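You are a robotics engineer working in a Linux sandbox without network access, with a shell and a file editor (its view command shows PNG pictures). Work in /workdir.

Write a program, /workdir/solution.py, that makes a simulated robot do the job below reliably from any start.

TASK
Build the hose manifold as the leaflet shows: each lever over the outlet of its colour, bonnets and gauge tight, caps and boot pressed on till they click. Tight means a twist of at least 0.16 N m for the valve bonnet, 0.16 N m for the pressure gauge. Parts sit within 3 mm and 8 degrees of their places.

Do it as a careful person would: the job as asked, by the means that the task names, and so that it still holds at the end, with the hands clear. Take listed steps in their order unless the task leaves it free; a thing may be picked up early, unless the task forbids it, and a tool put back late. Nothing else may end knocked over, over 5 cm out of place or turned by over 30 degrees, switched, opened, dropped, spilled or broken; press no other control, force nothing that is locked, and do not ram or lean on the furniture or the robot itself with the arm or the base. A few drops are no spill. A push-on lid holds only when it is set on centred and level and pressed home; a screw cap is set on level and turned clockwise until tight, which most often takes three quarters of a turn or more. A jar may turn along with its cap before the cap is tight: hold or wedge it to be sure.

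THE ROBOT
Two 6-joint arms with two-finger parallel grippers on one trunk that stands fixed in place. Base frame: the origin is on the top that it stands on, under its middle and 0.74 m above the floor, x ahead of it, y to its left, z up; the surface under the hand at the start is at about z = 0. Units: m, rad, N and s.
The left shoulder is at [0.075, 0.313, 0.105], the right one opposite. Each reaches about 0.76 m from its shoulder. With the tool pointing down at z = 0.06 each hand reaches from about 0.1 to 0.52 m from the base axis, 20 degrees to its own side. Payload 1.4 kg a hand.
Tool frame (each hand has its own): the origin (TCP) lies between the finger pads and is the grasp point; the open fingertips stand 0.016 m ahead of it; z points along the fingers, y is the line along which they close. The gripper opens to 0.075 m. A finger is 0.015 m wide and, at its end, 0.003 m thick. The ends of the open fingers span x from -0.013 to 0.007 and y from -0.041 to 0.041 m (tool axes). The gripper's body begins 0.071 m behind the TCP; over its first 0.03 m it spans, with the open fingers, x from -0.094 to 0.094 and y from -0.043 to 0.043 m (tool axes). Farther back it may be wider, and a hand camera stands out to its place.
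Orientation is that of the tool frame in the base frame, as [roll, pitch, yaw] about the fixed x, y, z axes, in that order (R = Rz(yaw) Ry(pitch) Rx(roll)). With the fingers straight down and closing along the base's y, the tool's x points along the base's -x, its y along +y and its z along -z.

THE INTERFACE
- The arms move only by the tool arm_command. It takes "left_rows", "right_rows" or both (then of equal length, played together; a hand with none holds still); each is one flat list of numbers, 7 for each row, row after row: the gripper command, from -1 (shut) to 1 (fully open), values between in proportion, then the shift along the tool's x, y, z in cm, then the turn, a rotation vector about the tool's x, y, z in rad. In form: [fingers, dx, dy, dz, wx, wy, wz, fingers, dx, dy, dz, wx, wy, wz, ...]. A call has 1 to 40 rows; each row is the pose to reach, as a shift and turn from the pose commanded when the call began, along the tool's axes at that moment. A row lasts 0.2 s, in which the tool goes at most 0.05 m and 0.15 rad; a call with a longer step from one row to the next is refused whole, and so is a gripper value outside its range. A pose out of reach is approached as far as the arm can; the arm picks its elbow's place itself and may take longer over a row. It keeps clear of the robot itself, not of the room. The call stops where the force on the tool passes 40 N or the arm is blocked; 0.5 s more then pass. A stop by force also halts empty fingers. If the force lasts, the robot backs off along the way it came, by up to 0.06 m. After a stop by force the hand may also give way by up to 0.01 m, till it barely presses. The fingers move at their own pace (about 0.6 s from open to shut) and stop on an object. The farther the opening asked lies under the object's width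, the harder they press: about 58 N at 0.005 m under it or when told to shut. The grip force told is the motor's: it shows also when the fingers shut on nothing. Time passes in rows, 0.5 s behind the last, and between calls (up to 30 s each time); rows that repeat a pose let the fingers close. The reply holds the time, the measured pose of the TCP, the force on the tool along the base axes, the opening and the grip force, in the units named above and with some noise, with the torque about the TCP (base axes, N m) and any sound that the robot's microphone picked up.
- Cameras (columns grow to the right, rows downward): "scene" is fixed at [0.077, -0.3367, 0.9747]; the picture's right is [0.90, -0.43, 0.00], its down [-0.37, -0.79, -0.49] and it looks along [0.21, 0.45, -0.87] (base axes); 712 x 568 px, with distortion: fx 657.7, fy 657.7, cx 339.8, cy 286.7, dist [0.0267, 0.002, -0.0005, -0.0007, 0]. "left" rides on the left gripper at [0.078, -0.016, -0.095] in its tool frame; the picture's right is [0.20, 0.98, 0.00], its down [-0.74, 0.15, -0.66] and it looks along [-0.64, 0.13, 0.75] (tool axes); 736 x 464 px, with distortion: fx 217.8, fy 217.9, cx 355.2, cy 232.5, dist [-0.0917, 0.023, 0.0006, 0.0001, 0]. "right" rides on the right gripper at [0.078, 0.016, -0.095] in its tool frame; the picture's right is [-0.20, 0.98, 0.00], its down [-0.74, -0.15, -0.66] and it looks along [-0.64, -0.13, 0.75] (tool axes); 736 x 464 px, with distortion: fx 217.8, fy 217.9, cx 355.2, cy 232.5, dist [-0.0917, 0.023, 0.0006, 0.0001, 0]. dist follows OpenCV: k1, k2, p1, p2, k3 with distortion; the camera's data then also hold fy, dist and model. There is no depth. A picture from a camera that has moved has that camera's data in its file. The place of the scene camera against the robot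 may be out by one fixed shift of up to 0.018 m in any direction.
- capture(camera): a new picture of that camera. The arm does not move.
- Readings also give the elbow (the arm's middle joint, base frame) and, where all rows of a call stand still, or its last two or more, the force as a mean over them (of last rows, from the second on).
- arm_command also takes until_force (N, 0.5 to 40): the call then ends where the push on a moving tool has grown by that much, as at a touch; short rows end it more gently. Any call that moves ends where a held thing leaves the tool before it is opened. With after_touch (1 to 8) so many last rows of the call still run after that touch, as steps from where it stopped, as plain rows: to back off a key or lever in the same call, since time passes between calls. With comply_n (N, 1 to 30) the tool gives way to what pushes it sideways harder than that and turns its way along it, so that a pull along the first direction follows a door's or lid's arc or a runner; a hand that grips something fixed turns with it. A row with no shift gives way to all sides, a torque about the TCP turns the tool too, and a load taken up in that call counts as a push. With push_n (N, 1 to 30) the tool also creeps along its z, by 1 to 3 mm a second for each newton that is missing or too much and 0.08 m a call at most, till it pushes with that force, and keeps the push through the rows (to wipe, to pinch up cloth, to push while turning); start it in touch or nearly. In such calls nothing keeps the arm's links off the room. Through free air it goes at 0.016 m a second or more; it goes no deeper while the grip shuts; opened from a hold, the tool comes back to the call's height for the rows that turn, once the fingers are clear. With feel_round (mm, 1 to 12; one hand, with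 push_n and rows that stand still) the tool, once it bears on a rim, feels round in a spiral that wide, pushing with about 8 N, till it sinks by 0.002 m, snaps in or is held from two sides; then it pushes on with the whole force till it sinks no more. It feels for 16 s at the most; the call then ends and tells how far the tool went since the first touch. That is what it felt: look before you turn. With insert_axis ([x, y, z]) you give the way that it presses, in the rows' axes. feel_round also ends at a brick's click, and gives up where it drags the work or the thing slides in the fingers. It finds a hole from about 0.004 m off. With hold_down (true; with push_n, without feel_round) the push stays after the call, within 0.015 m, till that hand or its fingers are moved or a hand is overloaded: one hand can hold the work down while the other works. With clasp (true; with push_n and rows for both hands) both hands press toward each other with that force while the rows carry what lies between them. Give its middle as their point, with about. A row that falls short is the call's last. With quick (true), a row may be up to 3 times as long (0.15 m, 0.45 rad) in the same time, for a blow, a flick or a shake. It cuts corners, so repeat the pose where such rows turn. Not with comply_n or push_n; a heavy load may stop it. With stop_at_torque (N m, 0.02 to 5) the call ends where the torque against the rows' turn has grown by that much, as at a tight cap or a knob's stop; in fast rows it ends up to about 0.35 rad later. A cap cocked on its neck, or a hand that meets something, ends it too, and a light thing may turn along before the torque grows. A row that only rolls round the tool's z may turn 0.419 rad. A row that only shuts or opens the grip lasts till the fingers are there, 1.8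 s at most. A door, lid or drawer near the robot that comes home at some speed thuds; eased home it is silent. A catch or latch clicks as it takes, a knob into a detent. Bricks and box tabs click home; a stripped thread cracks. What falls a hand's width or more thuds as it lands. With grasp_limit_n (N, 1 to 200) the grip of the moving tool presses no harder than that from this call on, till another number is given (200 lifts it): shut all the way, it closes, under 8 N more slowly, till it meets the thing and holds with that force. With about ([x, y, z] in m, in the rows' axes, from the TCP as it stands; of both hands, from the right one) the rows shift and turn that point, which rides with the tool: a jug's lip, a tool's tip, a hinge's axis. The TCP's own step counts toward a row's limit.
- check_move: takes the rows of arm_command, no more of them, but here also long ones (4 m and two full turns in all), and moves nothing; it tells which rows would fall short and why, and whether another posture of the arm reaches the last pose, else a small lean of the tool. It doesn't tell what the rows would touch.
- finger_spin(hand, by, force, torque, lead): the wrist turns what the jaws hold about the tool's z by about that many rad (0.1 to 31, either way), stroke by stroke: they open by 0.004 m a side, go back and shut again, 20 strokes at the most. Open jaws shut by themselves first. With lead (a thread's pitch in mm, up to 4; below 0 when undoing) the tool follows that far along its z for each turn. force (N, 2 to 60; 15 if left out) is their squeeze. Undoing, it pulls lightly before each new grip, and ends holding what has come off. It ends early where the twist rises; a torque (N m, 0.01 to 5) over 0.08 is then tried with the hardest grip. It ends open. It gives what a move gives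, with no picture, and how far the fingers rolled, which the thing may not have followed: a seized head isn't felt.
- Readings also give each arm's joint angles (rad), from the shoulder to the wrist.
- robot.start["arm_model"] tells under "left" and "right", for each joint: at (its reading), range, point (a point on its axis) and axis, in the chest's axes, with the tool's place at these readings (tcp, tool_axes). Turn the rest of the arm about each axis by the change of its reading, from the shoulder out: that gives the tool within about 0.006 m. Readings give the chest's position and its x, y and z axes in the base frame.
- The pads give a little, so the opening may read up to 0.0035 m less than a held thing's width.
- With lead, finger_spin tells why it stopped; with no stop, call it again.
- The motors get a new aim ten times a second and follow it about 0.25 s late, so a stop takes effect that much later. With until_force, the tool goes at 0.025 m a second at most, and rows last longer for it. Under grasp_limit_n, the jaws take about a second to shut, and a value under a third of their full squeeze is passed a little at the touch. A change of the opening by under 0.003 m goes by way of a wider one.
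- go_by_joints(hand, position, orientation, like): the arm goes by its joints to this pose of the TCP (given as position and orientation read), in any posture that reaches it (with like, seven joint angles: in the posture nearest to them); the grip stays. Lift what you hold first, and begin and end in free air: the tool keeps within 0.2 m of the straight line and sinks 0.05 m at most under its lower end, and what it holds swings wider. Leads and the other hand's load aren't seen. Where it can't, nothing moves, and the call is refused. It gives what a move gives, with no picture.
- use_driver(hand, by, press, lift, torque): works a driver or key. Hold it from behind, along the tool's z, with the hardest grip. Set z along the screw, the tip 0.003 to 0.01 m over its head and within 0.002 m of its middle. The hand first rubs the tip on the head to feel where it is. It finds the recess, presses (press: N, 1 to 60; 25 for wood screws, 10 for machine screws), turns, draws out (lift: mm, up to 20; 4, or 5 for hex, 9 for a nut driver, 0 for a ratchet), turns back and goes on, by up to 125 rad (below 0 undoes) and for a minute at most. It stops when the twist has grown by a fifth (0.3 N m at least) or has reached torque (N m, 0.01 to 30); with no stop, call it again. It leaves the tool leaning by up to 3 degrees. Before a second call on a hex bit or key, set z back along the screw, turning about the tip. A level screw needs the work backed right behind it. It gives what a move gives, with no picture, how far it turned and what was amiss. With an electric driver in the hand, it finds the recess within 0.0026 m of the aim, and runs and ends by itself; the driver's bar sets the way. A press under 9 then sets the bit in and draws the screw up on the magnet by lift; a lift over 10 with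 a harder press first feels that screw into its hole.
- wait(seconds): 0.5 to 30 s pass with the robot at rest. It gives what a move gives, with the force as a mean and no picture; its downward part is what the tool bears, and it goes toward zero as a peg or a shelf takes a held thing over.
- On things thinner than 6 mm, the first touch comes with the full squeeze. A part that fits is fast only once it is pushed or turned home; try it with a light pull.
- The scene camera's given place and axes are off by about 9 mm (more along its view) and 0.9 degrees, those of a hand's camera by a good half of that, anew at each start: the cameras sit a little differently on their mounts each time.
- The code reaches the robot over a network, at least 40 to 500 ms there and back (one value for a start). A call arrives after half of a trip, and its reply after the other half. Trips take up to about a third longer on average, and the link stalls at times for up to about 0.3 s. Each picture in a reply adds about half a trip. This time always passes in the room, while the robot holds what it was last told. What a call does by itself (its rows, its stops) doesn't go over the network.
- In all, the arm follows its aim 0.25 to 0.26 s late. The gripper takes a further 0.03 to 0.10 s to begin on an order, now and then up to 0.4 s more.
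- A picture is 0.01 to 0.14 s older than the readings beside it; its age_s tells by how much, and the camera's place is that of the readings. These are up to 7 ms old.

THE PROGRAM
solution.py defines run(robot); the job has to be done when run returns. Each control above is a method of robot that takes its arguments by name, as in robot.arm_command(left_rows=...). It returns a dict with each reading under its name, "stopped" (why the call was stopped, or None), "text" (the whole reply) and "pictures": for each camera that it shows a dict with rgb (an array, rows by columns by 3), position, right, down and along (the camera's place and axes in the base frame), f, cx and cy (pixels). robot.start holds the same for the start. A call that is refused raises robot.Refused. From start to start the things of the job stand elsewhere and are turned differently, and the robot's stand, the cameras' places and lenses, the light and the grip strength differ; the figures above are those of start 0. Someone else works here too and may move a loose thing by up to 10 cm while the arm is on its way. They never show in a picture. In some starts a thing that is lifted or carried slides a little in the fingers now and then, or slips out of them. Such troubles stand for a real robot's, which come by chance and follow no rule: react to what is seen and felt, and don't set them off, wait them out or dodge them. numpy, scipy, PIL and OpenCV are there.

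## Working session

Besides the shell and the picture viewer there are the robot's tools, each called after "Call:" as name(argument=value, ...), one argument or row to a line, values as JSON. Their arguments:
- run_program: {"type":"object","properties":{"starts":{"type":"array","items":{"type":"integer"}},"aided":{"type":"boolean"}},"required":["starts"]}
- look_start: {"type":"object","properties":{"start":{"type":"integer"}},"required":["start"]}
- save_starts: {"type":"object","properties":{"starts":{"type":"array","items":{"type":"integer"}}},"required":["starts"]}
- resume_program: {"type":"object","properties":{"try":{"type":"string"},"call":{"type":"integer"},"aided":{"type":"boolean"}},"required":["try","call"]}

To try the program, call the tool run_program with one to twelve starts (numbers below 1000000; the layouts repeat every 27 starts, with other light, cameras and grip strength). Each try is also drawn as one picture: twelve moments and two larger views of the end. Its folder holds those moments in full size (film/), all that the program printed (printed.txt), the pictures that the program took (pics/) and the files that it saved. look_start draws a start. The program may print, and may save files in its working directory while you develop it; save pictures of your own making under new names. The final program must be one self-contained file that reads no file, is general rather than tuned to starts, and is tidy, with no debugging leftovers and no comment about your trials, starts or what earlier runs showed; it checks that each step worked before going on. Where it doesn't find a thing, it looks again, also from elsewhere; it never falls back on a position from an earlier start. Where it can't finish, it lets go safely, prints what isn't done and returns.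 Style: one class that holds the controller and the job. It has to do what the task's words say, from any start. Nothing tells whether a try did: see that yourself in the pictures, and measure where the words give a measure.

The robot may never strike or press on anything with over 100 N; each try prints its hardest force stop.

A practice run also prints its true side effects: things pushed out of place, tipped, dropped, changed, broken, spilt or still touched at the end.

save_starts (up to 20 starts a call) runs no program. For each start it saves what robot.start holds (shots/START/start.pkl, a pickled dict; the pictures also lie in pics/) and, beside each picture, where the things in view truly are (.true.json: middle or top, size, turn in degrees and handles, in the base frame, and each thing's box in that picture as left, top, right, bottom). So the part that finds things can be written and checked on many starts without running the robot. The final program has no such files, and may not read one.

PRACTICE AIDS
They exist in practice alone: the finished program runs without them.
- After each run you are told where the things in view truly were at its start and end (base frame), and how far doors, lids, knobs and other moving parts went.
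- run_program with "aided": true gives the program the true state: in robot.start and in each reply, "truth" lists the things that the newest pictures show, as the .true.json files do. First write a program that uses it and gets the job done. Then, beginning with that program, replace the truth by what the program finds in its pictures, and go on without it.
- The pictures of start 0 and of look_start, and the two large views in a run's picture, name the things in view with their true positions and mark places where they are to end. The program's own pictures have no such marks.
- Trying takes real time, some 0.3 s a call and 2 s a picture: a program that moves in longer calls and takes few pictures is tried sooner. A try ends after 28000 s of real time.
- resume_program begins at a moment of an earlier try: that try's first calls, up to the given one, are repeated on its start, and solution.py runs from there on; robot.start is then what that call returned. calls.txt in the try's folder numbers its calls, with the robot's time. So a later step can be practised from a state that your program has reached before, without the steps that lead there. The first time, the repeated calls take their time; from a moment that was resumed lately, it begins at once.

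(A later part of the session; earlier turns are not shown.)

```bash
cd /workdir; cat src/b_shapes.py | head -220; cat rec.py
```

```text
# ------------------------------------------------------------------ shapes (lengths in mm)

PLAIN, RED, BRASS, GREEN, BLUE, BLACK, WHITE, STEEL = range(8)


def solid(half, low, high, colour, hole=None, at=(0, 0, 0), axes=np.eye(3), edges="TBStb"):
    """A cylinder (half is a radius) or a block (half is a pair). Its edges are those at the Top, Bottom
    and Sides, and at the top and bottom of its hole."""
    return Record(round=np.isscalar(half), half=np.array(half) * MM, low=low * MM, high=high * MM, colour=colour,
                  hole=None if hole is None else np.array(hole) * MM, frame=pose(np.array(at) * MM, axes), edges=edges)


def placed(solids, frame):
    return [Record(**{**vars(s), "frame": frame @ s.frame}) for s in solids]


def lever_shape(colour):
    return [solid((13.3, 11.1), 0, 14.8, STEEL, (6.6, 4.3), edges="TBSt"),
            solid((10, 5.3), 3, 11.3, STEEL, at=(23.3, 0, 0), edges="T"),
            solid((27.3, 9.3), 2, 13, colour, at=(60.3, 0, 0), edges="TB")]


SHAPES = {
    "plug": [solid(15.75, 0, 47.6, BRASS), solid(7, 47.6, 74, STEEL), solid((5.65, 3.8), 74, 95, STEEL),
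             solid(3.25, 95, 104, STEEL)],
    "ring": [solid(15.5, 0.5, 13.7, WHITE, 7.3)],
    "bonnet": [solid(25.3, 0, 21.4, BRASS, 7.5, edges="TBSt")],
    "gauge": [solid(21.7, 17, 37, STEEL, edges="BS"), solid(19.7, 36, 37.3, WHITE, edges="T"),
              solid(10, 8.5, 17, BRASS, edges=""), solid(6, 0, 8.5, BRASS, edges="BS")],
    "boot": [solid(27, 0, 19.8, BLACK, 19.6, edges="TBSt")],
    "collar": [solid(13.1, 0.7, 8.3, BLACK, 7.55)],
    "green lever": lever_shape(GREEN), "yellow lever": lever_shape(BRASS), "blue lever": lever_shape(BLUE),
    "cap": [solid(9.5, 0.5, 9.7, RED), solid(6.5, 9.7, 12.8, RED, edges="T")],
    "stand": [solid((30, 30), 0, 5, BRASS, edges="T"), solid(20, 5, 19, BRASS, 7.4, edges="TBSt")],
    "seat": [solid(20.4, 61, 72, BRASS, 16.6, edges="TSt"), solid(26, 5, 58, RED, 17, edges="")],
    "port": [solid(13, 76, 79.4, BRASS, 6.4, edges="Tt"), solid(24, 5, 60, RED, edges="")],
}
TIPPED = {"gauge": (47, 90, 180), "plug": (90,), "bonnet": (90, 180)}  # angles at which these stay lying
ON_EDGE = pose(UP * 0.0111, turn([np.pi / 2, 0, 0]))  # a lever on its narrow side
# A lever that has lain upside down, as it leans on its handle's end, about to fall flat the right way up.
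TOPPLING = pose((0.0876, 0, 0), turn([0, rad(74), 0])) @ pose((-0.0876, 0, 0.015), turn([np.pi, 0, 0]))
LEVER_HOLE = Record(**{**vars(lever_shape(PLAIN)[0]), "edges": "t"})
GAUGE_STEM = solid(8.5, 0, 17, BRASS)  # thread and nut as one
# The plug with a round head, while it isn't known which way its flats lie.
ANY_PLUG = [*SHAPES["plug"][:2], solid(6, 74, 95, STEEL, edges=""), SHAPES["plug"][3]]
PLUG_STEM = [Record(**{**vars(s), "edges": "S" * (s.colour == STEEL)}) for s in ANY_PLUG]
END_FOR_END = pose(UP * ANY_PLUG[0].high, turn([np.pi, 0, 0]))  # leaves a plug's body where it is
BODY = [solid((33, 126), 0, 60, RED, at=(62, 0, 0)), solid((30, 44), 0, 82, STEEL, at=(106, 0, 0)),
        *(solid((53, 26), 0, 58, RED, at=(-22, side * PITCH / MM, 0)) for side in (1, 0, -1))]
ROBOT = [solid(53, 0, 58, BLACK), solid(38, 58, 110, BLACK), solid(20, 110, 1000, BLACK),
         *(solid((45, 100), 0, 12, BLACK, at=(55, y, 0)) for y in (300, -300))]
ARM_BASE = [solid(50, 0, 140, BLACK)]
LEAFLET = [solid((100, 215), 0, 300, WHITE, at=(94, 0, -34), axes=turn([0, rad(20), 0]))]  # from the middle of its foot


def tipped(kind, angle):
    """The pose of a round thing that rests on the table, tipped over by angle."""
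    sin, cos = abs(np.sin(rad(angle))), np.cos(rad(angle))
    height = max(s.half * sin - z * cos for s in SHAPES[kind] if s.round for z in (s.low, s.high))
    return pose(UP * height, turn([0, rad(angle), 0]))


def rests(kind):
    """The ways in which a thing may rest, each with the headings that look different."""
    headings = rad(np.arange(0, 360, 12))
    if "lever" in kind:
        return [(np.eye(4), headings), (ON_EDGE, headings)]
    return [(np.eye(4), headings[:8 if kind == "stand" else 1]),
            *((tipped(kind, angle), headings[:1 if angle == 180 else None]) for angle in TIPPED.get(kind, ()))]


def stances(kind, frame):
    """The ways of putting down a thing that lay at frame: upright, or at least more so than it was."""
    poses = [tipped(kind, side * angle) for angle in TIPPED.get(kind, ()) for side in (1, -1)]
    return [np.eye(4), *(stance for stance in poses if stance[2, 2] > frame[2, 2] + 0.1)]


def on_edge(kind, frame):
    return "lever" in kind and frame[2, 2] < 0.5


def lying_shape(kind, frame):
    """The solids by which a thing that rests at frame is told best."""
    if on_edge(kind, frame):  # its handle is rounded
        return [*SHAPES[kind][:2], solid((27.3, 7.8), 0, 15, main_solid(kind).colour, at=(60.3, 0, 0), edges="TB")]
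    return SHAPES[kind][:2 if kind == "plug" else None]


def shape_of(kind):
    return ANY_PLUG if kind == "plug" else SHAPES[kind]


def main_solid(kind):
    return next(s for s in SHAPES[kind] if s.colour != STEEL)


def middle_of(kind, main=None):
    main = main or main_solid(kind)
    return main.frame[:3, 3] + UP * (main.high if main.colour == WHITE else (main.low + main.high) / 2)


def top_of(solids):
    return max(s.high + s.frame[2, 3] for s in solids)


def clearance(solids, points):
    """How far each point stays off the solids, which count as reaching down to the table."""
    least = np.full(len(points), 1.0)
    for s in solids:
        local = (points - s.frame[:3, 3]) @ s.frame[:3, :3]
        beside = norm(local[:, :2], axis=1) - s.half if s.round else (abs(local[:, :2]) - s.half).max(1)
        below = s.low - local[:, 2] if s.frame[2, 2] < 0.95 else -1
        least = np.minimum(least, np.maximum(np.maximum(beside, below), local[:, 2] - s.high))
    return least


def hand_points():
    """Points all over one finger, and over the gripper's body and camera."""
    lines = np.vstack([np.linspace(*ends, 12) for ends in combinations(FINGER, 2)])
    finger = lines[np.unique(np.round(lines / 8), axis=0, return_index=True)[1]]
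    body = list(product(range(-92, 97, 17), range(-44, 45, 22), [-87]))
    camera = unit(np.array(list(product((-1, 0, 1), repeat=3)), float)) * [20, 36, 20] + [80, 0, -111]
    return finger * MM, np.vstack([body, camera]) * MM


FINGER_POINTS, PALM_POINTS = hand_points()
WEB_POINTS = FINGER_POINTS[FINGER_POINTS[:, 2] < -0.025] * [1, 0, 1]  # where the fingers' backs meet as they shut


def palm_height(hand):
    return carry(hand, PALM_POINTS)[:, 2].min()


def chord(is_round, half, start, direction):
    """Where rays enter and leave an endless cylinder or square tube."""
    start, direction = start[:2], np.where(abs(direction[:, :2]) < 1e-9, 1e-9, direction[:, :2])
    if is_round:
        a, b = (direction ** 2).sum(1), direction @ start
        root = np.sqrt(np.maximum(b * b - a * (start @ start - half * half), 0))
        return (-b - root) / a, (-b + root) / a
    one, other = (-half - start) / direction, (half - start) / direction
    return np.minimum(one, other).max(1), np.maximum(one, other).min(1)


def cast(solids, eye, rays):
    """How far each ray goes, in lengths of itself, and the colour that it meets."""
    reach, colour = np.full(len(rays), np.inf), np.full(len(rays), -1)
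    for s in solids:
        start, direction = (eye - s.frame[:3, 3]) @ s.frame[:3, :3], rays @ s.frame[:3, :3]
        slope = np.where(abs(direction[:, 2]) < 1e-9, 1e-9, direction[:, 2])
        one, other = (s.low + 1e-4 - start[2]) / slope, (s.high - 1e-4 - start[2]) / slope
        enter, leave = chord(s.round, s.half - 1e-4, start, direction)
        enter, leave = np.maximum(enter, np.minimum(one, other)), np.minimum(leave, np.maximum(one, other))
        inside = np.zeros(len(rays), bool)
        if s.hole is not None:
            hole_in, hole_out = chord(s.round, s.hole + 1e-4, start, direction)
            inside = (hole_in < enter) & (enter < hole_out)
            enter = np.where(inside, hole_out, enter)
        hit = (enter < leave) & (enter > 0) & (enter < reach)
        reach[hit], colour[hit] = enter[hit], np.where(inside, STEEL, s.colour)[hit]
    return reach, colour


def edges_of(solids, eye, step):
    """Points on the edges and outlines of solids, and the direction of the edge at each."""
    all_points, all_directions = [], []
    for s in solids:
        seen_from, points, directions, lines = carry(inv(s.frame), eye), [], [], []
        for half, z, name in ((s.half, s.high, "T"), (s.half, s.low, "B"), (s.hole, s.high, "t"), (s.hole, s.low, "b")):
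            if half is None or name not in s.edges:
                continue
            if s.round:
                angles = np.linspace(0, 2 * np.pi, max(12, int(2 * np.pi * half / step)), endpoint=False)
                points.append(np.c_[half * np.cos(angles), half * np.sin(angles), z + 0 * angles])
                directions.append(np.c_[-np.sin(angles), np.cos(angles), 0 * angles])
            else:
                corners = [(*(half * sign), z) for sign in ((1, 1), (-1, 1), (-1, -1), (1, -1))]
                lines += [(corners[i - 1], corners[i]) for i in range(4)]
        if "S" in s.edges:
            feet = [] if s.round else [s.half * (i, j) for i in (1, -1) for j in (1, -1)]
            if s.round and norm(seen_from[:2]) > 1.05 * s.half:
                spread = np.arccos(s.half / norm(seen_from[:2]))
                feet = [polar(bearing(seen_from) + side * spread, s.half)[:2] for side in (1, -1)]
            lines += [((*foot, s.low), (*foot, s.high)) for foot in feet]
        for first, last in np.array(lines):
            count = max(2, int(norm(last - first) / step))
            points.append(first + (last - first) * (np.arange(count)[:, None] + 0.5) / count)
            directions.append(np.tile(unit(last - first), (count, 1)))
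        if points:
            all_points.append(carry(s.frame, np.vstack(points)))
            all_directions.append(np.vstack(directions) @ s.frame[:3, :3].T)
    return np.vstack(all_points), np.vstack(all_directions)


# ------------------------------------------------------------------ pictures


def camera_pose(picture):
    axes = np.transpose([picture["right"], picture["down"], picture["along"]])
    return pose(picture["position"], Rotation.from_matrix(axes).as_matrix())


def read_pose(reply, hand):
    return pose(reply[hand + "_position"], Rotation.from_euler("xyz", reply[hand + "_orientation"]).as_matrix()) @ TIP


def to_pixels(view, points):
    """Where points, given in the camera's frame, show in the picture."""
    depth = np.maximum(points[..., 2], 1e-3)
    x, y = points[..., 0] / depth, points[..., 1] / depth
    k1, k2, p1, p2, k3 = view.distortion
    r = x * x + y * y
    gain = 1 + r * (k1 + r * (k2 + r * k3))
    return np.stack([x * gain + 2 * p1 * x * y + p2 * (r + 2 * x * x),
                     y * gain + p1 * (r + 2 * y * y) + 2 * p2 * x * y], -1) * view.focal + view.centre


def project(view, points):
    return to_pixels(view, carry(inv(view.pose), points))
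import pickle,numpy as np,cv2,glob,os,sys,time
np.set_printoptions(precision=4,suppress=True,linewidth=200)
class Rec:
    """Proxy that logs every call (pictures without pixels)."""
    def __init__(s,robot): s.r=robot; s.start=robot.start; s.Refused=robot.Refused; s.log=[('start',{},s.strip(robot.start))]; s.lags=[]
    def strip(s,r): return {k:({c:{a:b for a,b in p.items() if a!='rgb'} for c,p in v.items()} if k=='pictures' else v) for k,v in r.items()}
    def __getattr__(s,name):
        def f(**kw):
            r=getattr(s.r,name)(**kw); s.log.append((name,kw,s.strip(r))); return r
        return f
    def save(s): pickle.dump(s.log,open('log.pkl','wb')); pickle.dump(s.lags,open('lags.pkl','wb'))
def rundir(run):
    """'-' = newest, '12.5' = call 12 start 5, '-.5' = newest call, start 5"""
    run=str(run); n,_,k=run.partition('.')
    if n=='-': n=sorted(glob.glob('/workdir/runs/*'))[-1].split('/')[-1][:3]
    return sorted(glob.glob(f'/workdir/runs/{int(n):03d}_*'+(f'start{k}' if k else '')))[0]
def load(run):
    d=rundir(run); L=pickle.load(open(d+'/log.pkl','rb')); F=sorted(glob.glob(d+'/pics/*.png'),key=lambda f:int(os.path.basename(f).split('_')[0]))
    F=F[len(F)-sum(len(r.get('pictures') or {}) for n,k,r in L[1:]):]; i=0
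    for name,kw,r in L:
        for c,p in (r.get('pictures') or {}).items():
            if name=='start': p['file']=d+f'/pics/000_{c}.png'
            else: p['file']=F[i]; i+=1
    return L
def pixels(p):
    if 'rgb' not in p: p['rgb']=np.ascontiguousarray(cv2.imread(p['file'])[...,::-1])
    return p
def mont(ims,out='/workdir/v/a.png',cols=2,labels=None,scale=1):
    ims=[cv2.resize(np.ascontiguousarray(i[...,::-1]),None,fx=scale,fy=scale,interpolation=cv2.INTER_CUBIC if scale>1 else cv2.INTER_AREA) for i in ims]
    H=max(i.shape[0] for i in ims);W=max(i.shape[1] for i in ims)
    ims=[cv2.copyMakeBorder(i,0,H-i.shape[0],0,W-i.shape[1],0) for i in ims]
    for k,i in enumerate(ims): cv2.putText(i,str(labels[k] if labels else k),(4,14),0,0.45,(0,255,255),1)
    ims+=[ims[0]*0]*(-len(ims)%cols)
    cv2.imwrite(out,np.vstack([np.hstack(ims[k:k+cols]) for k in range(0,len(ims),cols)]))
def devclass(Base):
    import main
    class D(Base):
        def say(s,*a):
            f=lambda x: '['+' '.join('%.1f'%(1000*k) for k in x)+']' if isinstance(x,np.ndarray) else '%.4g'%x if isinstance(x,float) else str(x)
            print(len(s.robot.log)+s.__dict__.get('base',0)-1,*map(f,a),file=OUT,flush=True)
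            if a[0]=='TROUBLE':
                s.troubles=s.__dict__.get('troubles',0)+1
                if s.troubles>=MAXT[0]: raise Abort()
            if s.reply['time']>MAXT[1]: MAXT[1]=1e9; raise Abort()
        def show(s,view,solids,frame,blockers=()):
            SHOW.append((len(s.robot.log)-1,main.outline(view,solids,frame,blockers)[1].astype(np.float32)))
        def keep(s,tag):
            for v in s.shots: v.image=v.colours=v.open=None
            d={k:v for k,v in s.__dict__.items() if k!='robot'}; d['base']=len(s.robot.log)+s.__dict__.get('base',0)-1
            pickle.dump(d,open(f'state_{tag}.pkl','wb')); s.say('== checkpoint',tag)
        def truth(s,name):
            T=[t for t in s.robot.log[-1][2].get('truth') or [] if name in t['name']]; p=s.tip(s.left)[:3,3]
            if T: t=min(T,key=lambda t:np.linalg.norm(t['centre']-p)); s.say('    TRUTH',name,t['centre'],t.get('yaw'),t.get('tilt'),t['foot_top_z'])
    return D
class Abort(Exception): pass
SHOW=[]; OUT=None; MAXT=[3,1e9]
def start(robot,state=None):
    global OUT
    import main
    OUT=open('out.txt','w'); robot=Rec(robot); D=devclass(main.ManifoldBuilder)
    if state is None: return D(robot)
    b=D.__new__(D); b.__dict__.update(pickle.load(open(rundir(state[0])+f'/state_{state[1]}.pkl','rb'))); b.robot=robot; robot.log[0][1]['base']=b.base; b.troubles=0; b.__dict__.setdefault('tried',[]); b.__dict__.setdefault('inverted',set()); return b
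def finish(b):
    b.robot.save(); pickle.dump(SHOW,open('show.pkl','wb'))
def whole(robot,state=None,only=None,limit=1500,troubles=3,seconds=4000,prep=None):
    """The job, going on with the other stations after a failure, with a checkpoint after each step."""
    import main,traceback,shutil
    MAXT[:]=troubles,seconds
    b=start(robot,state); shutil.copy(main.__file__,'main_copy.txt'); failed=[]; t0=time.time()
    try:
        if state is None: b.survey(); b.keep('survey')
        if prep: prep(b)
        S=b.steps()
        for i,(kind,st) in enumerate(S):
            if kind in st.done and not any(k==kind and o is st for k,o in S[:i]) or st.name in failed: continue
            if only and not only(kind,st): continue
            if len(b.robot.log)>limit: b.say('LIMIT'); break
            b.say('=====',kind,st.name,'t=%.0f real=%.0f'%(b.reply['time'],time.time()-t0))
            try: b.install(kind,st); b.keep(kind.split()[-1]+'_'+st.name+'2'*(st.done.count(kind)>1))
            except (main.Trouble,main.DeadEnd) as e: b.say('FAILED',kind,st.name,e); failed.append(st.name)
            finish(b)
        if 'truth' in b.robot.start:
            f=b.valves[1].frame[:3,3]; b.fly(b.left,main.hand_pose(f*[0.9,1,1]+[0,0,0.2],main.bearing(f-b.left.base),0.2),0.075); T=b.robot.capture(camera='left')['truth']
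            B=next(t for t in T if 'body' in t['name']); F=np.linalg.inv(main.upright(np.array(B['centre'])*[1,1,0],np.radians(B['yaw']+90)))
            b.say('FINAL',' '.join('%s(%.0f,%.0f,%.0f%s%s)'%(t['name'].split()[-1],*main.carry(F,t['centre'])*1000,',y%.0f'%np.degrees(main.wrap(np.radians(t['yaw']-B['yaw']))) if 'lever' in t['name'] else '',',t%d'%t['tilt'] if t['tilt']>2 else '') for t in sorted(T,key=lambda t:t['name']) if t['centre'][2]>0.06))
        for a in b.arms: b.park(a)
        b.say('END',failed,'t=%.0f real=%.0f'%(b.reply['time'],time.time()-t0))
    except Abort: b.say('ABORT','t=%.0f'%b.reply['time'])
    except Exception: b.say('CRASH',traceback.format_exc())
    finally: finish(b)
def hardest(robot,port=True,valve=True,**kw):
    """one valve and the port, with the worst placed parts"""
    import main
    B=main.ManifoldBuilder; plan=B.plan; drag=B.drag
    def hard(b,t):
        r=min(np.linalg.norm((t.middle-a.base)[:2]) for a in b.arms); return max((r-0.4)/0.28,(0.25-r)/0.16,(0.2-np.linalg.norm(t.middle[:2]))/0.1)
    def ok(b,t):
        T=[o for o in b.things if o.kind==t.kind and o.support>0.7] or [t]
        if any(o.support>=10 and len(o.sightings)<3 for o in T): return t.support>=10 and len(t.sightings)<3
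        return t is max(T,key=lambda o:hard(b,o))
    B.plan=lambda b,T,st: plan(b,[t for t in T if ok(b,t)],st)
    B.drag=lambda b,t,a: ok(b,t) and drag(b,t,a)
    steps=B.steps
    def some(b):
        c=max((t for t in b.things if 'lever' in t.kind),key=lambda t:hard(b,t)).kind.split()[0]
        return [(k,s) for k,s in steps(b) if s.name==c and valve or s.name=='port' and port]
    B.steps=some; whole(robot,**kw)
def tipping(robot,**kw):
    """tips parts over on purpose, then mounts just those"""
    import main
    B=main.ManifoldBuilder; plan,drag,steps,install,stances=B.plan,B.drag,B.steps,B.install,main.stances; others=[]
    ok=lambda t: all(np.linalg.norm(t.middle-o)>0.015 for o in others)
    B.plan=lambda b,T,st: plan(b,[t for t in T if ok(t)],st)
    B.drag=lambda b,t,a: ok(t) and drag(b,t,a)
    B.steps=lambda b:[(k,s) for k,s in steps(b) if k in('plug','ring','bonnet') and s is b.valves[1] or k=='gauge']
    def inst(b,kind,st):
        if kind!='ring':
            b.station=st; b.unsteady.add(kind); T=sorted((t for t in b.things if t.kind==kind and t.support>0.7),key=lambda t:abs(np.linalg.norm(t.middle-b.left.base)-0.33))
            others[:]=[t.middle for t in T[1:]]; b.mounting_heading=lambda *a:(0,-1)
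            for angle in (90,180)[:1 if kind=='plug' else 2]:
                main.stances=lambda k,f:[main.tipped(k,s*angle) for s in (1,-1)]
                for _ in range(3):
                    try:
                        g=b.plan([max((t for t in b.things if t.kind==kind and ok(t)),key=lambda t:t.support)],st)
                        if g is None: b.say('no grasp to tip'); break
                        if b.pick(g): b.put_down(g.arm); break
                    except main.Trouble as e: b.say('TROUBLE tipping',e); break
            main.stances=stances; del b.mounting_heading
            b.things=[t for t in b.things if t.kind!=kind or not ok(t)]; b.say('-- tipped')
            for v in b.tour(b.left,9):
                S=[t for t in b.update_map(v) if t.kind==kind and ok(t)]
                if S: b.say('   seen',*['%s %.0f %.2f'%((t.middle*1000).round(),np.degrees(np.arccos(t.frame[2,2])),t.sightings[-1].score) for t in S])
                if any(t.support>1.2 for t in S): break
            b.truth(kind)
        install(b,kind,st)
    B.install=inst; whole(robot,**kw)
def sync(b,forget=None):
    for a in b.arms: b.note(a,b.robot.start); b.note(a,b.robot.start); a.in_step=False; a.parked=False; a.aim=a.q
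    b.things=[t for t in b.things if t.kind!=forget]
def flipping(robot,count=2,**kw):
    """turns levers upside down on purpose, then fetches them"""
    import main
    B=main.ManifoldBuilder; steps,tell=B.steps,B.tell_side; forced=set()
    B.steps=lambda b:[(k,s) for k,s in steps(b) if 'lever' in k][:count]
    def told(b,t):
        tell(b,t)
        if t.kind not in forced and t.kind not in b.unsteady: forced.add(t.kind); b.inverted.add(t.kind); b.say('   forced')
    B.tell_side=told
    def inst(b,kind,st):
        b.station=st; b.unsteady.add(kind); st.heading=b.lever_heading(kind,st)
        for _ in range(2):
            try: b.fetch(kind,st); b.put_down(b.left); return
            except (main.Trouble,robot.Refused) as e: b.say('TROUBLE',e); b.free_hands()
    B.install=inst; whole(robot,**kw)
def toppling(robot,ways=None,**kw):
    """lets parts fall over on purpose, then mounts just those"""
    import main
    from main import rad,upright,pose,turn,polar,UP,moved,bearing,inv,norm,PARTS,SHAPES,placed,clearance
    B=main.ManifoldBuilder; plan,drag,steps,install=B.plan,B.drag,B.steps,B.install; others=[]
    ok=lambda t: all(norm(t.middle-o)>0.015 for o in others)
    B.plan=lambda b,T,st: plan(b,[t for t in T if ok(t)],st)
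    B.drag=lambda b,t,a: ok(t) and drag(b,t,a)
    B.wanted=lambda b,k: 3 if k=='plug' else 1
    B.steps=lambda b:[(k,s) for k,s in steps(b) if k=='plug' and s is not b.valves[0] or k=='gauge']
    rng=np.random.default_rng(int(abs(robot.start['left_position'][1])*1e4))
    def inst(b,kind,st):
        b.station=st; a=b.left; T=sorted((t for t in b.things if t.kind==kind and t.support>0.7),key=lambda t:abs(norm(t.middle-a.base)-0.33))
        others[:]=[t.middle for t in T[1:]]
        away=bool(rng.random()<0.65); old=PARTS[kind].tilt; PARTS[kind].tilt=28 if away else 7
        lean=rad(38 if kind=='plug' else 48)*(-1 if away else 1); off=rad(rng.uniform(-70,70))
        try:
            b.fetch(kind,st); PARTS[kind].tilt=old
            spots=np.array([(x,y,0.) for x in np.arange(.1,.5,.02) for y in np.arange(-.1,.7,.02)]); r=norm(spots-a.base,axis=1)
            ob=b.obstacles(a,spots.mean(0),reach=1); free=clearance(ob,spots)
            R=SHAPES['plug'][0].half if kind=='plug' else 0.006
            def stance(i): return upright(spots[i],bearing(a.base-spots[i])+off)@pose(UP*R*abs(np.sin(lean)),turn([0,lean,0]))
            i=next(i for i in np.argsort(-free+abs(r-0.33)*.3) if r[i]>.24 and b.room_for(a,moved(stance(i),UP*.006)@inv(a.held.frame),b.opening_for(kind),ob)>0.003)
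            b.say('-- topple',kind,spots[i],'away' if away else 'toward','%.0f'%np.degrees(off))
            flat=upright(spots[i]); b.put_down(a,flat,inv(flat)@stance(i)); b.unsteady.add(kind)
        except (main.Trouble,StopIteration) as e: b.say('TROUBLE tipping',repr(e)); b.free_hands()
        PARTS[kind].tilt=old
        install(b,kind,st)
    B.install=inst; whole(robot,**kw)
```

```bash
cd /workdir; sed -n 220,353p src/b_shapes.py; cat src/d_see.py
```

```text
    return to_pixels(view, carry(inv(view.pose), points))


def rays_of(view, pixels):
    """The directions, in the base frame, in which pixels look."""
    seen = np.clip((np.reshape(pixels, (-1, 2)) - view.centre) / view.focal, -1.8, 1.8)
    flat = np.c_[seen, np.ones(len(seen))]
    for _ in range(8):
        flat[:, :2] += 0.7 * (seen - (to_pixels(view, flat) - view.centre) / view.focal)
    return unit(flat @ view.pose[:3, :3].T)


def on_level(view, pixels, height):
    rays, eye = rays_of(view, pixels), view.pose[:3, 3]
    return eye + rays * ((height - eye[2]) / np.minimum(rays[:, 2], -1e-3))[:, None]


def value_at(image, pixels):
    height, width = image.shape[:2]
    return image[np.clip(np.round(pixels[..., 1]), 0, height - 1).astype(int),
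                 np.clip(np.round(pixels[..., 0]), 0, width - 1).astype(int)]


def colours_of(image, grey):
    """Names the colour of each pixel; grey is the colour of the table."""
    hue, saturation, value = cv2.split(cv2.cvtColor((image * (grey.mean() / grey)).astype(np.float32), cv2.COLOR_RGB2HSV))
    light = image.mean(2)
    small = cv2.resize(light.astype(np.uint8), None, fx=0.25, fy=0.25, interpolation=cv2.INTER_AREA)
    around = cv2.resize(cv2.medianBlur(small, 27), light.shape[::-1]).astype(np.float32)
    colours = np.zeros(light.shape, np.uint8)
    colours[(light > np.minimum(1.1 * around + 3, (around + 255) / 2)) & (saturation < 0.25)] = WHITE
    colours[(light < 0.6 * around) | (value < 0.42 * np.median(light[:350]))] = BLACK
    strong = (saturation > 0.3) & (saturation * value > 16)
    for colour, low, high in ((BRASS, 21, 66), (GREEN, 85, 175), (BLUE, 195, 250)):
        colours[strong & (hue > low) & (hue < high)] = colour
    colours[strong & (saturation > 0.42) & ((hue < 21) | (hue > 340))] = RED
    brass = cv2.morphologyEx((colours == BRASS).astype(np.uint8), cv2.MORPH_CLOSE, np.ones((9, 9)))
    colours[(brass > 0) & (colours == WHITE)] = BRASS  # gleams
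    return colours


def outline(view, solids, frame, blockers=()):
    """The visible edges of solids at frame: their points (in that frame), pixels and normals in the picture."""
    eye = carry(inv(frame), view.pose[:3, 3])
    points, directions = edges_of(solids, eye, norm(eye - solids[0].frame[:3, 3] - UP * solids[0].high) / 150)
    to_camera = inv(view.pose) @ frame
    pixels = to_pixels(view, carry(to_camera, points))
    along = unit(to_pixels(view, carry(to_camera, points + 1e-4 * directions)) - pixels)
    shows = value_at(view.open, pixels) & (carry(to_camera, points)[:, 2] > 0.02)
    shows &= cast([*solids, *placed(blockers, inv(frame))], eye, points - eye)[0] > 0.999
    return points[shows], pixels[shows], along[shows][:, ::-1] * [1, -1]


def nearest_edges(view, pixels, normals, window):
    """How far along each normal the picture has an edge, and how distinct that edge is (0 to 1)."""
    steps = np.arange(-window - 1.5, window + 1.51, 0.5)
    where = (pixels[:, None] + normals[:, None] * steps[:, None]).astype(np.float32)
    profile = cv2.remap(view.image, where[..., 0], where[..., 1], cv2.INTER_LINEAR, borderMode=cv2.BORDER_REPLICATE)
    slope, steps = norm(profile[:, 2:] - profile[:, :-2], axis=2), steps[1:-1]
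    peaks = (slope[:, 1:-1] >= slope[:, :-2]) & (slope[:, 1:-1] > slope[:, 2:])
    best = (peaks * np.sqrt(slope[:, 1:-1]) * np.exp(-0.5 * (steps[1:-1] / window) ** 2)).argmax(1) + 1
    before, peak, after = (slope[np.arange(len(pixels)), best + i] for i in (-1, 0, 1))
    offset = steps[best] + np.clip(0.25 * (before - after) / np.minimum(before - 2 * peak + after, -1e-6), -0.5, 0.5)
    return offset, peaks.any(1) * np.clip((peak - 3) / 12, 0, 1)


def edge_score(view, solids, frame):
    _, pixels, normals = outline(view, solids, frame)
    if len(pixels) < 12:
        return 0.0
    offsets, weights = nearest_edges(view, pixels, normals, 3)
    return (weights * np.exp(-0.1 * offsets ** 2)).mean()


def best_shift(view, pixels, normals, window):
    """The shift in the picture that lays most of an outline onto edges."""
    steps = np.arange(-window, window + 1)
    shifts = np.stack(np.meshgrid(steps, steps), -1).reshape(-1, 2)
    where = pixels[:, None] + shifts
    right, down = ((value_at(view.image, where + e) - value_at(view.image, where - e)) / 2 for e in np.eye(2))
    across = norm(right * normals[:, None, :1] + down * normals[:, None, 1:], axis=2)
    along = norm(right * normals[:, None, 1:] - down * normals[:, None, :1], axis=2)
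    scores = np.clip((across - along) / (across + 6), 0, 1).mean(0)
    return shifts[(scores * (1 - 0.15 * (norm(shifts, axis=1) / window) ** 2)).argmax()]


def fit(view, solids, frame, spread, search=0, blockers=(), pivot=(0, 0, 0), axes=np.eye(3)):
    """Lays solids onto the edges in a picture, starting from frame.

    spread tells how far the frame may be off: shifts along axes, and turns about the base's axes at pivot.
    Returns the new frame and the share of the outline that lies on edges."""
    spread, state, anchor = np.array(spread, float) + 1e-7, np.zeros(6), carry(frame, pivot)

    def frame_at(six):
        return pose(anchor + axes @ six[:3], turn(six[3:])) @ pose(-anchor) @ frame

    for window in ((0,) if search else ()) + (3, 2, 1.5, 1.5):
        points, pixels, normals = outline(view, solids, frame_at(state), blockers)
        if len(points) < 12:
            return frame, 0.0
        if window:
            offsets, weights = nearest_edges(view, pixels, normals, window)
        else:
            offsets, weights = normals @ best_shift(view, pixels, normals, search), np.ones(len(points))
        jacobian = np.transpose([((project(view, carry(frame_at(state + 1e-5 * e), points)) - pixels) * normals).sum(1)
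                                 for e in np.eye(6)]) / 1e-5
        weights = weights * min(1, 80 / len(points))
        step = np.zeros(6)
        for scale in (window + 1, window / 2 + 0.1, window / 3 + 0.1):
            robust = weights / (1 + ((offsets - jacobian @ step) / scale) ** 2)
            step = np.linalg.solve(jacobian.T @ (jacobian * robust[:, None]) + np.diag(spread ** -2),
                                   jacobian.T @ (offsets * robust) - state / spread ** 2)
        state = state + step
    on_edges = (abs(offsets - jacobian @ step) < 0.8) * weights / min(1, 80 / len(points))
    return frame_at(state), on_edges.mean()


def colour_match(view, solids, frame, blockers=()):
    """How well the colours in the picture are those of solids at frame (0 to 1), and the share that is in view."""
    solids = placed(solids, frame)
    corners = project(view, edges_of(solids, view.pose[:3, 3], 0.008)[0])
    low, high = corners.min(0), corners.max(0)
    low, high = low - 0.12 * (high - low) - 2, high + 0.12 * (high - low) + 2
    pixels = np.stack(np.meshgrid(*np.linspace(low, high, 28).T), -1).reshape(-1, 2)
    rays, eye = rays_of(view, pixels), view.pose[:3, 3]
    reach, expected = cast(solids, eye, rays)
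    shows = value_at(view.open, pixels) & (cast(blockers, eye, rays)[0] >= reach)
    seen, outside = value_at(view.colours, pixels), shows & (expected < 0)
    patches = [(colour, shows & (expected == colour)) for colour in dict.fromkeys(s.colour for s in solids)]
    patches = [(colour, where) for colour, where in patches if colour != STEEL and where.sum() >= 10]
    if not patches:
        return 0.0, 0.0
    right = min((seen[where] == colour).mean() for colour, where in patches if where.sum() >= patches[0][1].sum())
    return right - (seen[outside] == patches[0][0]).sum() / max(outside.sum(), 100), shows[expected >= 0].mean()

    # ---------------------------------------------------------------- seeing

    def camera_at(self, arm, q, errors):
        return self.tip(arm, q, errors) @ arm.mount @ nudge(errors[6:12])

    def look(self, arm):
        picture = self.robot.capture(camera=arm.name)["pictures"][arm.name]
        arm.q = self.blend(arm, camera_pose(picture) @ inv(arm.mount), arm.q, 0.004)
        image = cv2.GaussianBlur(np.asarray(picture["rgb"], np.float32), (0, 0), 0.6)
        view = Record(arm=arm, q=arm.q, pose=self.camera_at(arm, arm.q, arm.errors), image=image,
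                      focal=np.array([picture["f"], picture["fy"]]), centre=np.array([picture["cx"], picture["cy"]]),
                      distortion=picture["dist"], varied=None)
        shown = np.zeros(image.shape[:2], np.uint8)
        shown[3:350, 3:-3] = 1
        for side in (1, -1):
            finger = [(x, side * (arm.width / 2 + y), z) for x, y, z in FINGER * MM]
            pixels = to_pixels(view, carry(inv(arm.mount @ nudge(arm.errors[6:12])), finger))
            hull = cv2.convexHull(np.round(pixels).astype(np.int32))
            cv2.fillConvexPoly(shown, hull, 0)
            cv2.polylines(shown, [hull], True, 0, 4 if arm.errors.any() else 16)
        view.open = shown > 0
        if arm.grey is None:
            arm.grey = self.table_colour(view)
        view.colours = colours_of(image, arm.grey)
        return view

    def table_colour(self, view):
        spots = np.stack(np.meshgrid(np.arange(0.15, 0.56, 0.01), np.arange(-0.2, 0.6, 0.01), [0]), -1).reshape(-1, 3)
        spots = spots[carry(inv(view.pose), spots)[:, 2] > 0.1]
        pixels = project(view, spots)
        colours = value_at(view.image, pixels[value_at(view.open, pixels)])
        colours = colours[(colours.max(1) < 245) & (colours.min(1) > 40)]
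        return np.median(colours / colours.mean(1, keepdims=True), axis=0)

    def spot(self, view, slack, near=None):
        """The things that a picture shows; slack is how far the camera's height may be off."""
        found = [self.sight(view, thing.kind, thing.frame, slack, search) for thing in self.things for search in (6, 16)
                 if near is not None and norm(thing.middle - near) < 0.01]
        patches = [(kind, main_solid(kind)) for kind in SHAPES] + [("gauge", GAUGE_STEM)]
        for colour in {main.colour for _, main in patches}:
            mask = ((view.colours == colour) & view.open).astype(np.uint8)
            for contour in cv2.findContours(mask, cv2.RETR_EXTERNAL, cv2.CHAIN_APPROX_NONE)[0]:
                hull = cv2.convexHull(contour)
                if cv2.contourArea(hull) >= 25:
                    found += [self.sight(view, kind, frame, slack) for kind, main in patches if main.colour == colour
                              for frame in self.guesses(view, kind, main, hull, near)]
        kept = []
        for sighting in sorted(filter(None, found), key=lambda s: -s.score):
            if all(norm(sighting.pixel - other.pixel) * sighting.distance / view.focal[0] > 0.014 for other in kept):
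                kept.append(sighting)
        return kept

    def guesses(self, view, kind, main, hull, near):
        """The ways in which a thing could rest so that its solid main shows as this patch of colour."""
        moments, eye, is_stem = cv2.moments(hull), view.pose[:3, 3], main is not main_solid(kind)
        pixel = np.array([moments["m10"], moments["m01"]]) / moments["m00"]
        for rest, headings in rests(kind)[is_stem:None if kind in self.unsteady else 1]:
            middle = carry(rest, middle_of(kind, main))
            place = on_level(view, pixel, middle[2])[0]
            if norm(place - eye) > 0.58 or (near is not None and norm((place - near)[:2]) > 0.15):
                continue
            if "lever" in kind:
                patch = cv2.moments((on_level(view, hull[:, 0], middle[2])[:, :2] / MM).astype(np.float32))
                place = np.array([patch["m10"] / patch["m00"] * MM, patch["m01"] / patch["m00"] * MM, middle[2]])
                headings = np.arctan2(2 * patch["mu11"], patch["mu20"] - patch["mu02"]) / 2 + np.array([0, np.pi])
            ranked = []
            for heading in headings:
                frame = upright(place, heading) @ pose(-middle) @ rest
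                if main.colour == WHITE and frame[:3, 2] @ unit(eye - place) < 0.2:
                    continue
                shape = placed([Record(**{**vars(main), "edges": "T" if main.colour == WHITE else "TB"})], frame)
                model = cv2.convexHull(project(view, edges_of(shape, eye, 0.005)[0]).astype(np.float32))
                common, area = cv2.intersectConvexConvex(model, hull.astype(np.float32))[0], cv2.contourArea(model)
                overlap = common / (area + moments["m00"] - common)
                if overlap < 0.2 and "lever" not in kind:
                    break
                if overlap > 0.5:
                    ranked.append((edge_score(view, SHAPES[kind], frame) if is_stem else overlap, frame))
            yield from (frame for _, frame in sorted(ranked, key=lambda r: -r[0])[:2])

    def sight(self, view, kind, frame, slack, search=0):
        """Fits one thing near frame; None if it isn't there. For a thing that is expected within
        search pixels, a clear outline is enough."""
        solids = lying_shape(kind, frame)
        turns = 0.2 if abs(frame[2, 2]) < 0.95 or not solids[0].round else 0
        frame, edges = fit(view, solids, frame, [0.01, 0.01, slack, 3 * slack, 3 * slack, turns], search or 3,
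                           pivot=middle_of(kind))
        if kind == "plug" and turns and edges > 0.35:  # only its stem tells which way it lies
            frame = max(frame, frame @ END_FOR_END, key=lambda way: edge_score(view, PLUG_STEM, way))
            edges *= edge_score(view, PLUG_STEM, frame) > 0.4
        colour, shown = colour_match(view, solids, frame) if edges > 0.35 else (0, 0)
        if search and edges > 0.45:
            colour = max(colour, 0.7)
        if colour < 0.35 or shown < 0.7:
            return None
        middle = carry(frame, middle_of(kind))
        return Record(kind=kind, view=view, frame=frame, pixel=project(view, middle), jacobian=None,
                      score=edges * min(colour + 0.2, 1), distance=norm(middle - view.pose[:3, 3]))

    def resting_frame(self, sighting, table=0.0):
        """Where a sighted thing rests, given that it rests on the table at that height."""
        kind, frame = sighting.kind, sighting.frame
        rest = min((rest for rest, _ in rests(kind)), key=lambda r: abs(r[2, 2] - frame[2, 2]))
        middle = carry(rest, middle_of(kind))
        heading = bearing((frame @ inv(rest))[:3, 0])
        return upright(on_level(sighting.view, sighting.pixel, middle[2] + table)[0], heading) @ pose(-middle) @ rest

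    def gather(self, sightings, gate):
        """Groups sightings into things."""
        things = []
        for sighting in sorted(sightings, key=lambda s: s.distance / s.score):
            frame = self.resting_frame(sighting)
            middle = carry(frame, middle_of(sighting.kind))
            same = [t for t in things if t.kind == sighting.kind and abs(t.middle[2] - middle[2]) < 1e-3
                    and all(s.view is not sighting.view for s in t.sightings)]
            thing = min(same, key=lambda t: norm(t.middle - middle), default=None)
            if thing and norm(thing.middle - middle) < gate * (sighting.distance / 0.3) ** 1.5:
                thing.sightings.append(sighting)
            else:
                things.append(Record(kind=sighting.kind, frame=frame, middle=middle, sightings=[sighting]))
        return things

    def fingertip_pixels(self, views):
        """Where the tips of the open fingers show; they are what stays dark in all pictures."""
        light = np.percentile([view.image.mean(2) for view in views], 70, axis=0).astype(np.float32)
        arm, tips = views[0].arm, []
        for x, y in np.round(to_pixels(views[0], carry(inv(arm.mount), OPEN_TIPS))).astype(int):
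            patch = cv2.resize(light[y - 28:y + 36, x - 28:x + 28], None, fx=4, fy=4, interpolation=cv2.INTER_CUBIC)
            dark = patch < (np.percentile(patch, 5) + np.median(patch[:100])) / 2
            labels = cv2.connectedComponents(dark.astype(np.uint8))[1]
            rows, columns = np.nonzero(labels == np.bincount(labels[-1], labels[-1] > 0).argmax())
            tips.append([(columns[rows < rows.min() + 10].mean() - 1.5) / 4 + x - 28, rows.min() / 4 - 0.5 + y - 28])
        return np.array(tips)

    def measures(self, view, points):
        """Where points, given in the camera's frame, show in the picture, and how far off they are."""
        return np.c_[to_pixels(view, points), norm(points, axis=1)]

    def calibrate(self, marks, tolerance, rounds=3):
        """Finds the errors of the joints and camera mounts that make all sightings and touches agree."""
        marks = [mark for mark in marks if len(mark.sightings) > 1]
        size, changes = 2 * (ERRORS + len(marks)), 1e-5 * np.eye(ERRORS)
        for _ in range(rounds):
            normal, pull = np.eye(size) * 10, np.zeros(size)

            def add(columns, jacobian, miss, weight):
                normal[np.ix_(columns, columns)] += jacobian.T * weight @ jacobian
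                pull[columns] += jacobian.T * weight @ miss

            for index, mark in enumerate(marks):
                for s in mark.sightings:
                    expected = self.measures(s.view, carry(inv(s.view.pose), mark.middle[None]))[0]
                    if s.jacobian is None:
                        points = [carry(v, mark.middle) for v in self.varied(s.view)]
                        points += [carry(inv(s.view.pose), mark.middle + 1e-5 * e) for e in np.eye(3)[:2]]
                        s.jacobian = (self.measures(s.view, np.array(points)) - expected).T / 1e-5
                    columns = np.r_[np.arange(ERRORS) + ERRORS * (s.view.arm is self.right),
                                    2 * (ERRORS + index) + np.arange(2)]
                    noise = np.r_[[np.hypot(0.6, 0.12 / s.distance)] * 2, 0.1 * s.distance ** 2 if s.distance < 0.21 else 1]
                    miss = np.r_[s.pixel, s.distance] - expected
                    add(columns, s.jacobian, miss, (s.score / noise) ** 2 / (1 + (norm(miss / noise) / tolerance) ** 2))
            for index, arm in enumerate(self.arms):
                view, columns = next(v for v in self.shots if v.arm is arm), np.arange(ERRORS) + ERRORS * index
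                tips = [to_pixels(view, carry(inv(arm.mount @ nudge(arm.errors[6:12] + 1e-5 * e)), OPEN_TIPS)).ravel()
                        for e in np.eye(7)[:, 1:]]
                add(columns[6:12], (np.array(tips[1:]) - tips[0]).T / 1e-5, arm.tip_pixels.ravel() - tips[0], 3.0)
                add(columns, np.diag(1 / ERROR_SIZES), -arm.errors / ERROR_SIZES, 1.0)
                for touch in arm.touches:
                    height = self.tip_height(arm, touch.q)
                    if touch.slope is None:
                        touch.slope = np.array([[self.tip_height(arm, touch.q, arm.errors + e) - height for e in changes]]) / 1e-5
                    add(columns, touch.slope, np.array([-height]), 1 / (0.0005 ** 2 + (height / 6) ** 2))
            step = np.linalg.solve(normal, pull)
            for index, arm in enumerate(self.arms):
                arm.errors = arm.errors + step[ERRORS * index:ERRORS * (index + 1)]
            for mark, shift in zip(marks, step[2 * ERRORS:].reshape(-1, 2)):
                mark.middle, mark.frame = mark.middle + [*shift, 0], moved(mark.frame, [*shift, 0])
            for view in self.shots:
                view.pose = self.camera_at(view.arm, view.q, view.arm.errors)

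    def varied(self, view):
        """The base frame as the camera sees it, with each error of the arm changed a little."""
        if view.varied is None or view.varied[0] is not view.pose:
            view.varied = view.pose, [inv(self.camera_at(view.arm, view.q, view.arm.errors + 1e-5 * e)) for e in np.eye(ERRORS)]
        return view.varied[1]

    def map_table(self, views):
        """Calibrates the arms from these pictures and lists the things in them, the surest first."""
        self.shots += views
        sightings = [s for view in views for s in self.spot(view, 0.012) if s.score > 0.45]
        for gate, tolerance, distance in ((0.03, 12, 0.36), (0.02, 5, 0.45), (0.01, 2.5, 0.6)):
            self.calibrate(self.gather([s for s in sightings if s.distance < distance], gate), tolerance)
        sightings = [s for view in views for s in self.spot(view, 0.002) if s.score > 0.4]
        things = self.gather(sightings, 0.006)
        self.calibrate(things, 1.5)
        for thing in things:
            thing.support = sum(s.score ** 2 for s in thing.sightings)
        return things

    def lies_free(self, sighting):
        """Whether this can be a loose thing, rather than a piece of the manifold or a drawing on the leaflet."""
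        eye, fixtures = sighting.view.pose[:3, 3], self.fixtures()
        middle = carry(self.resting_frame(sighting), middle_of(sighting.kind))[None]
        return (sighting.kind not in ("seat", "port") and cast(fixtures, eye, middle - eye)[0][0] > 1
                and clearance(fixtures, middle)[0] > 0)

    def update_map(self, view, near=None):
        """Enters what a new picture shows lying about; returns those things."""
        shown = []
        for sighting in self.spot(view, 0.004, near):
            if sighting.score < 0.4 or not self.lies_free(sighting):
                continue
            frame = self.resting_frame(sighting)
            middle = carry(frame, middle_of(sighting.kind))
            same = [t for t in self.things if t.kind == sighting.kind and norm(t.middle - middle) < 0.02
                    and abs(t.frame[2, 2] - frame[2, 2]) < 0.1 and all(t is not other for other in shown)]
            thing = max(same, key=lambda t: t.support, default=None)
            if thing is None:
                thing = self.enter_thing(sighting.kind, frame, 0)
            if all(sighting.distance / sighting.score < s.distance / s.score for s in thing.sightings):
                thing.frame = moved(frame, thing.middle - middle)
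            thing.sightings.append(sighting)
            thing.support += sighting.score ** 2
            shown.append(thing)
        view.image = view.colours = view.open = None
        self.shots.append(view)
        for tolerance in (5, 1.5):
            self.calibrate(self.marks, tolerance, rounds=1)
        return shown

    def enter_thing(self, kind, frame, support):
        thing = Record(kind=kind, frame=frame, middle=carry(frame, middle_of(kind)), sightings=[], support=support)
        self.things.append(thing)
        self.marks.append(thing)
        return thing
```

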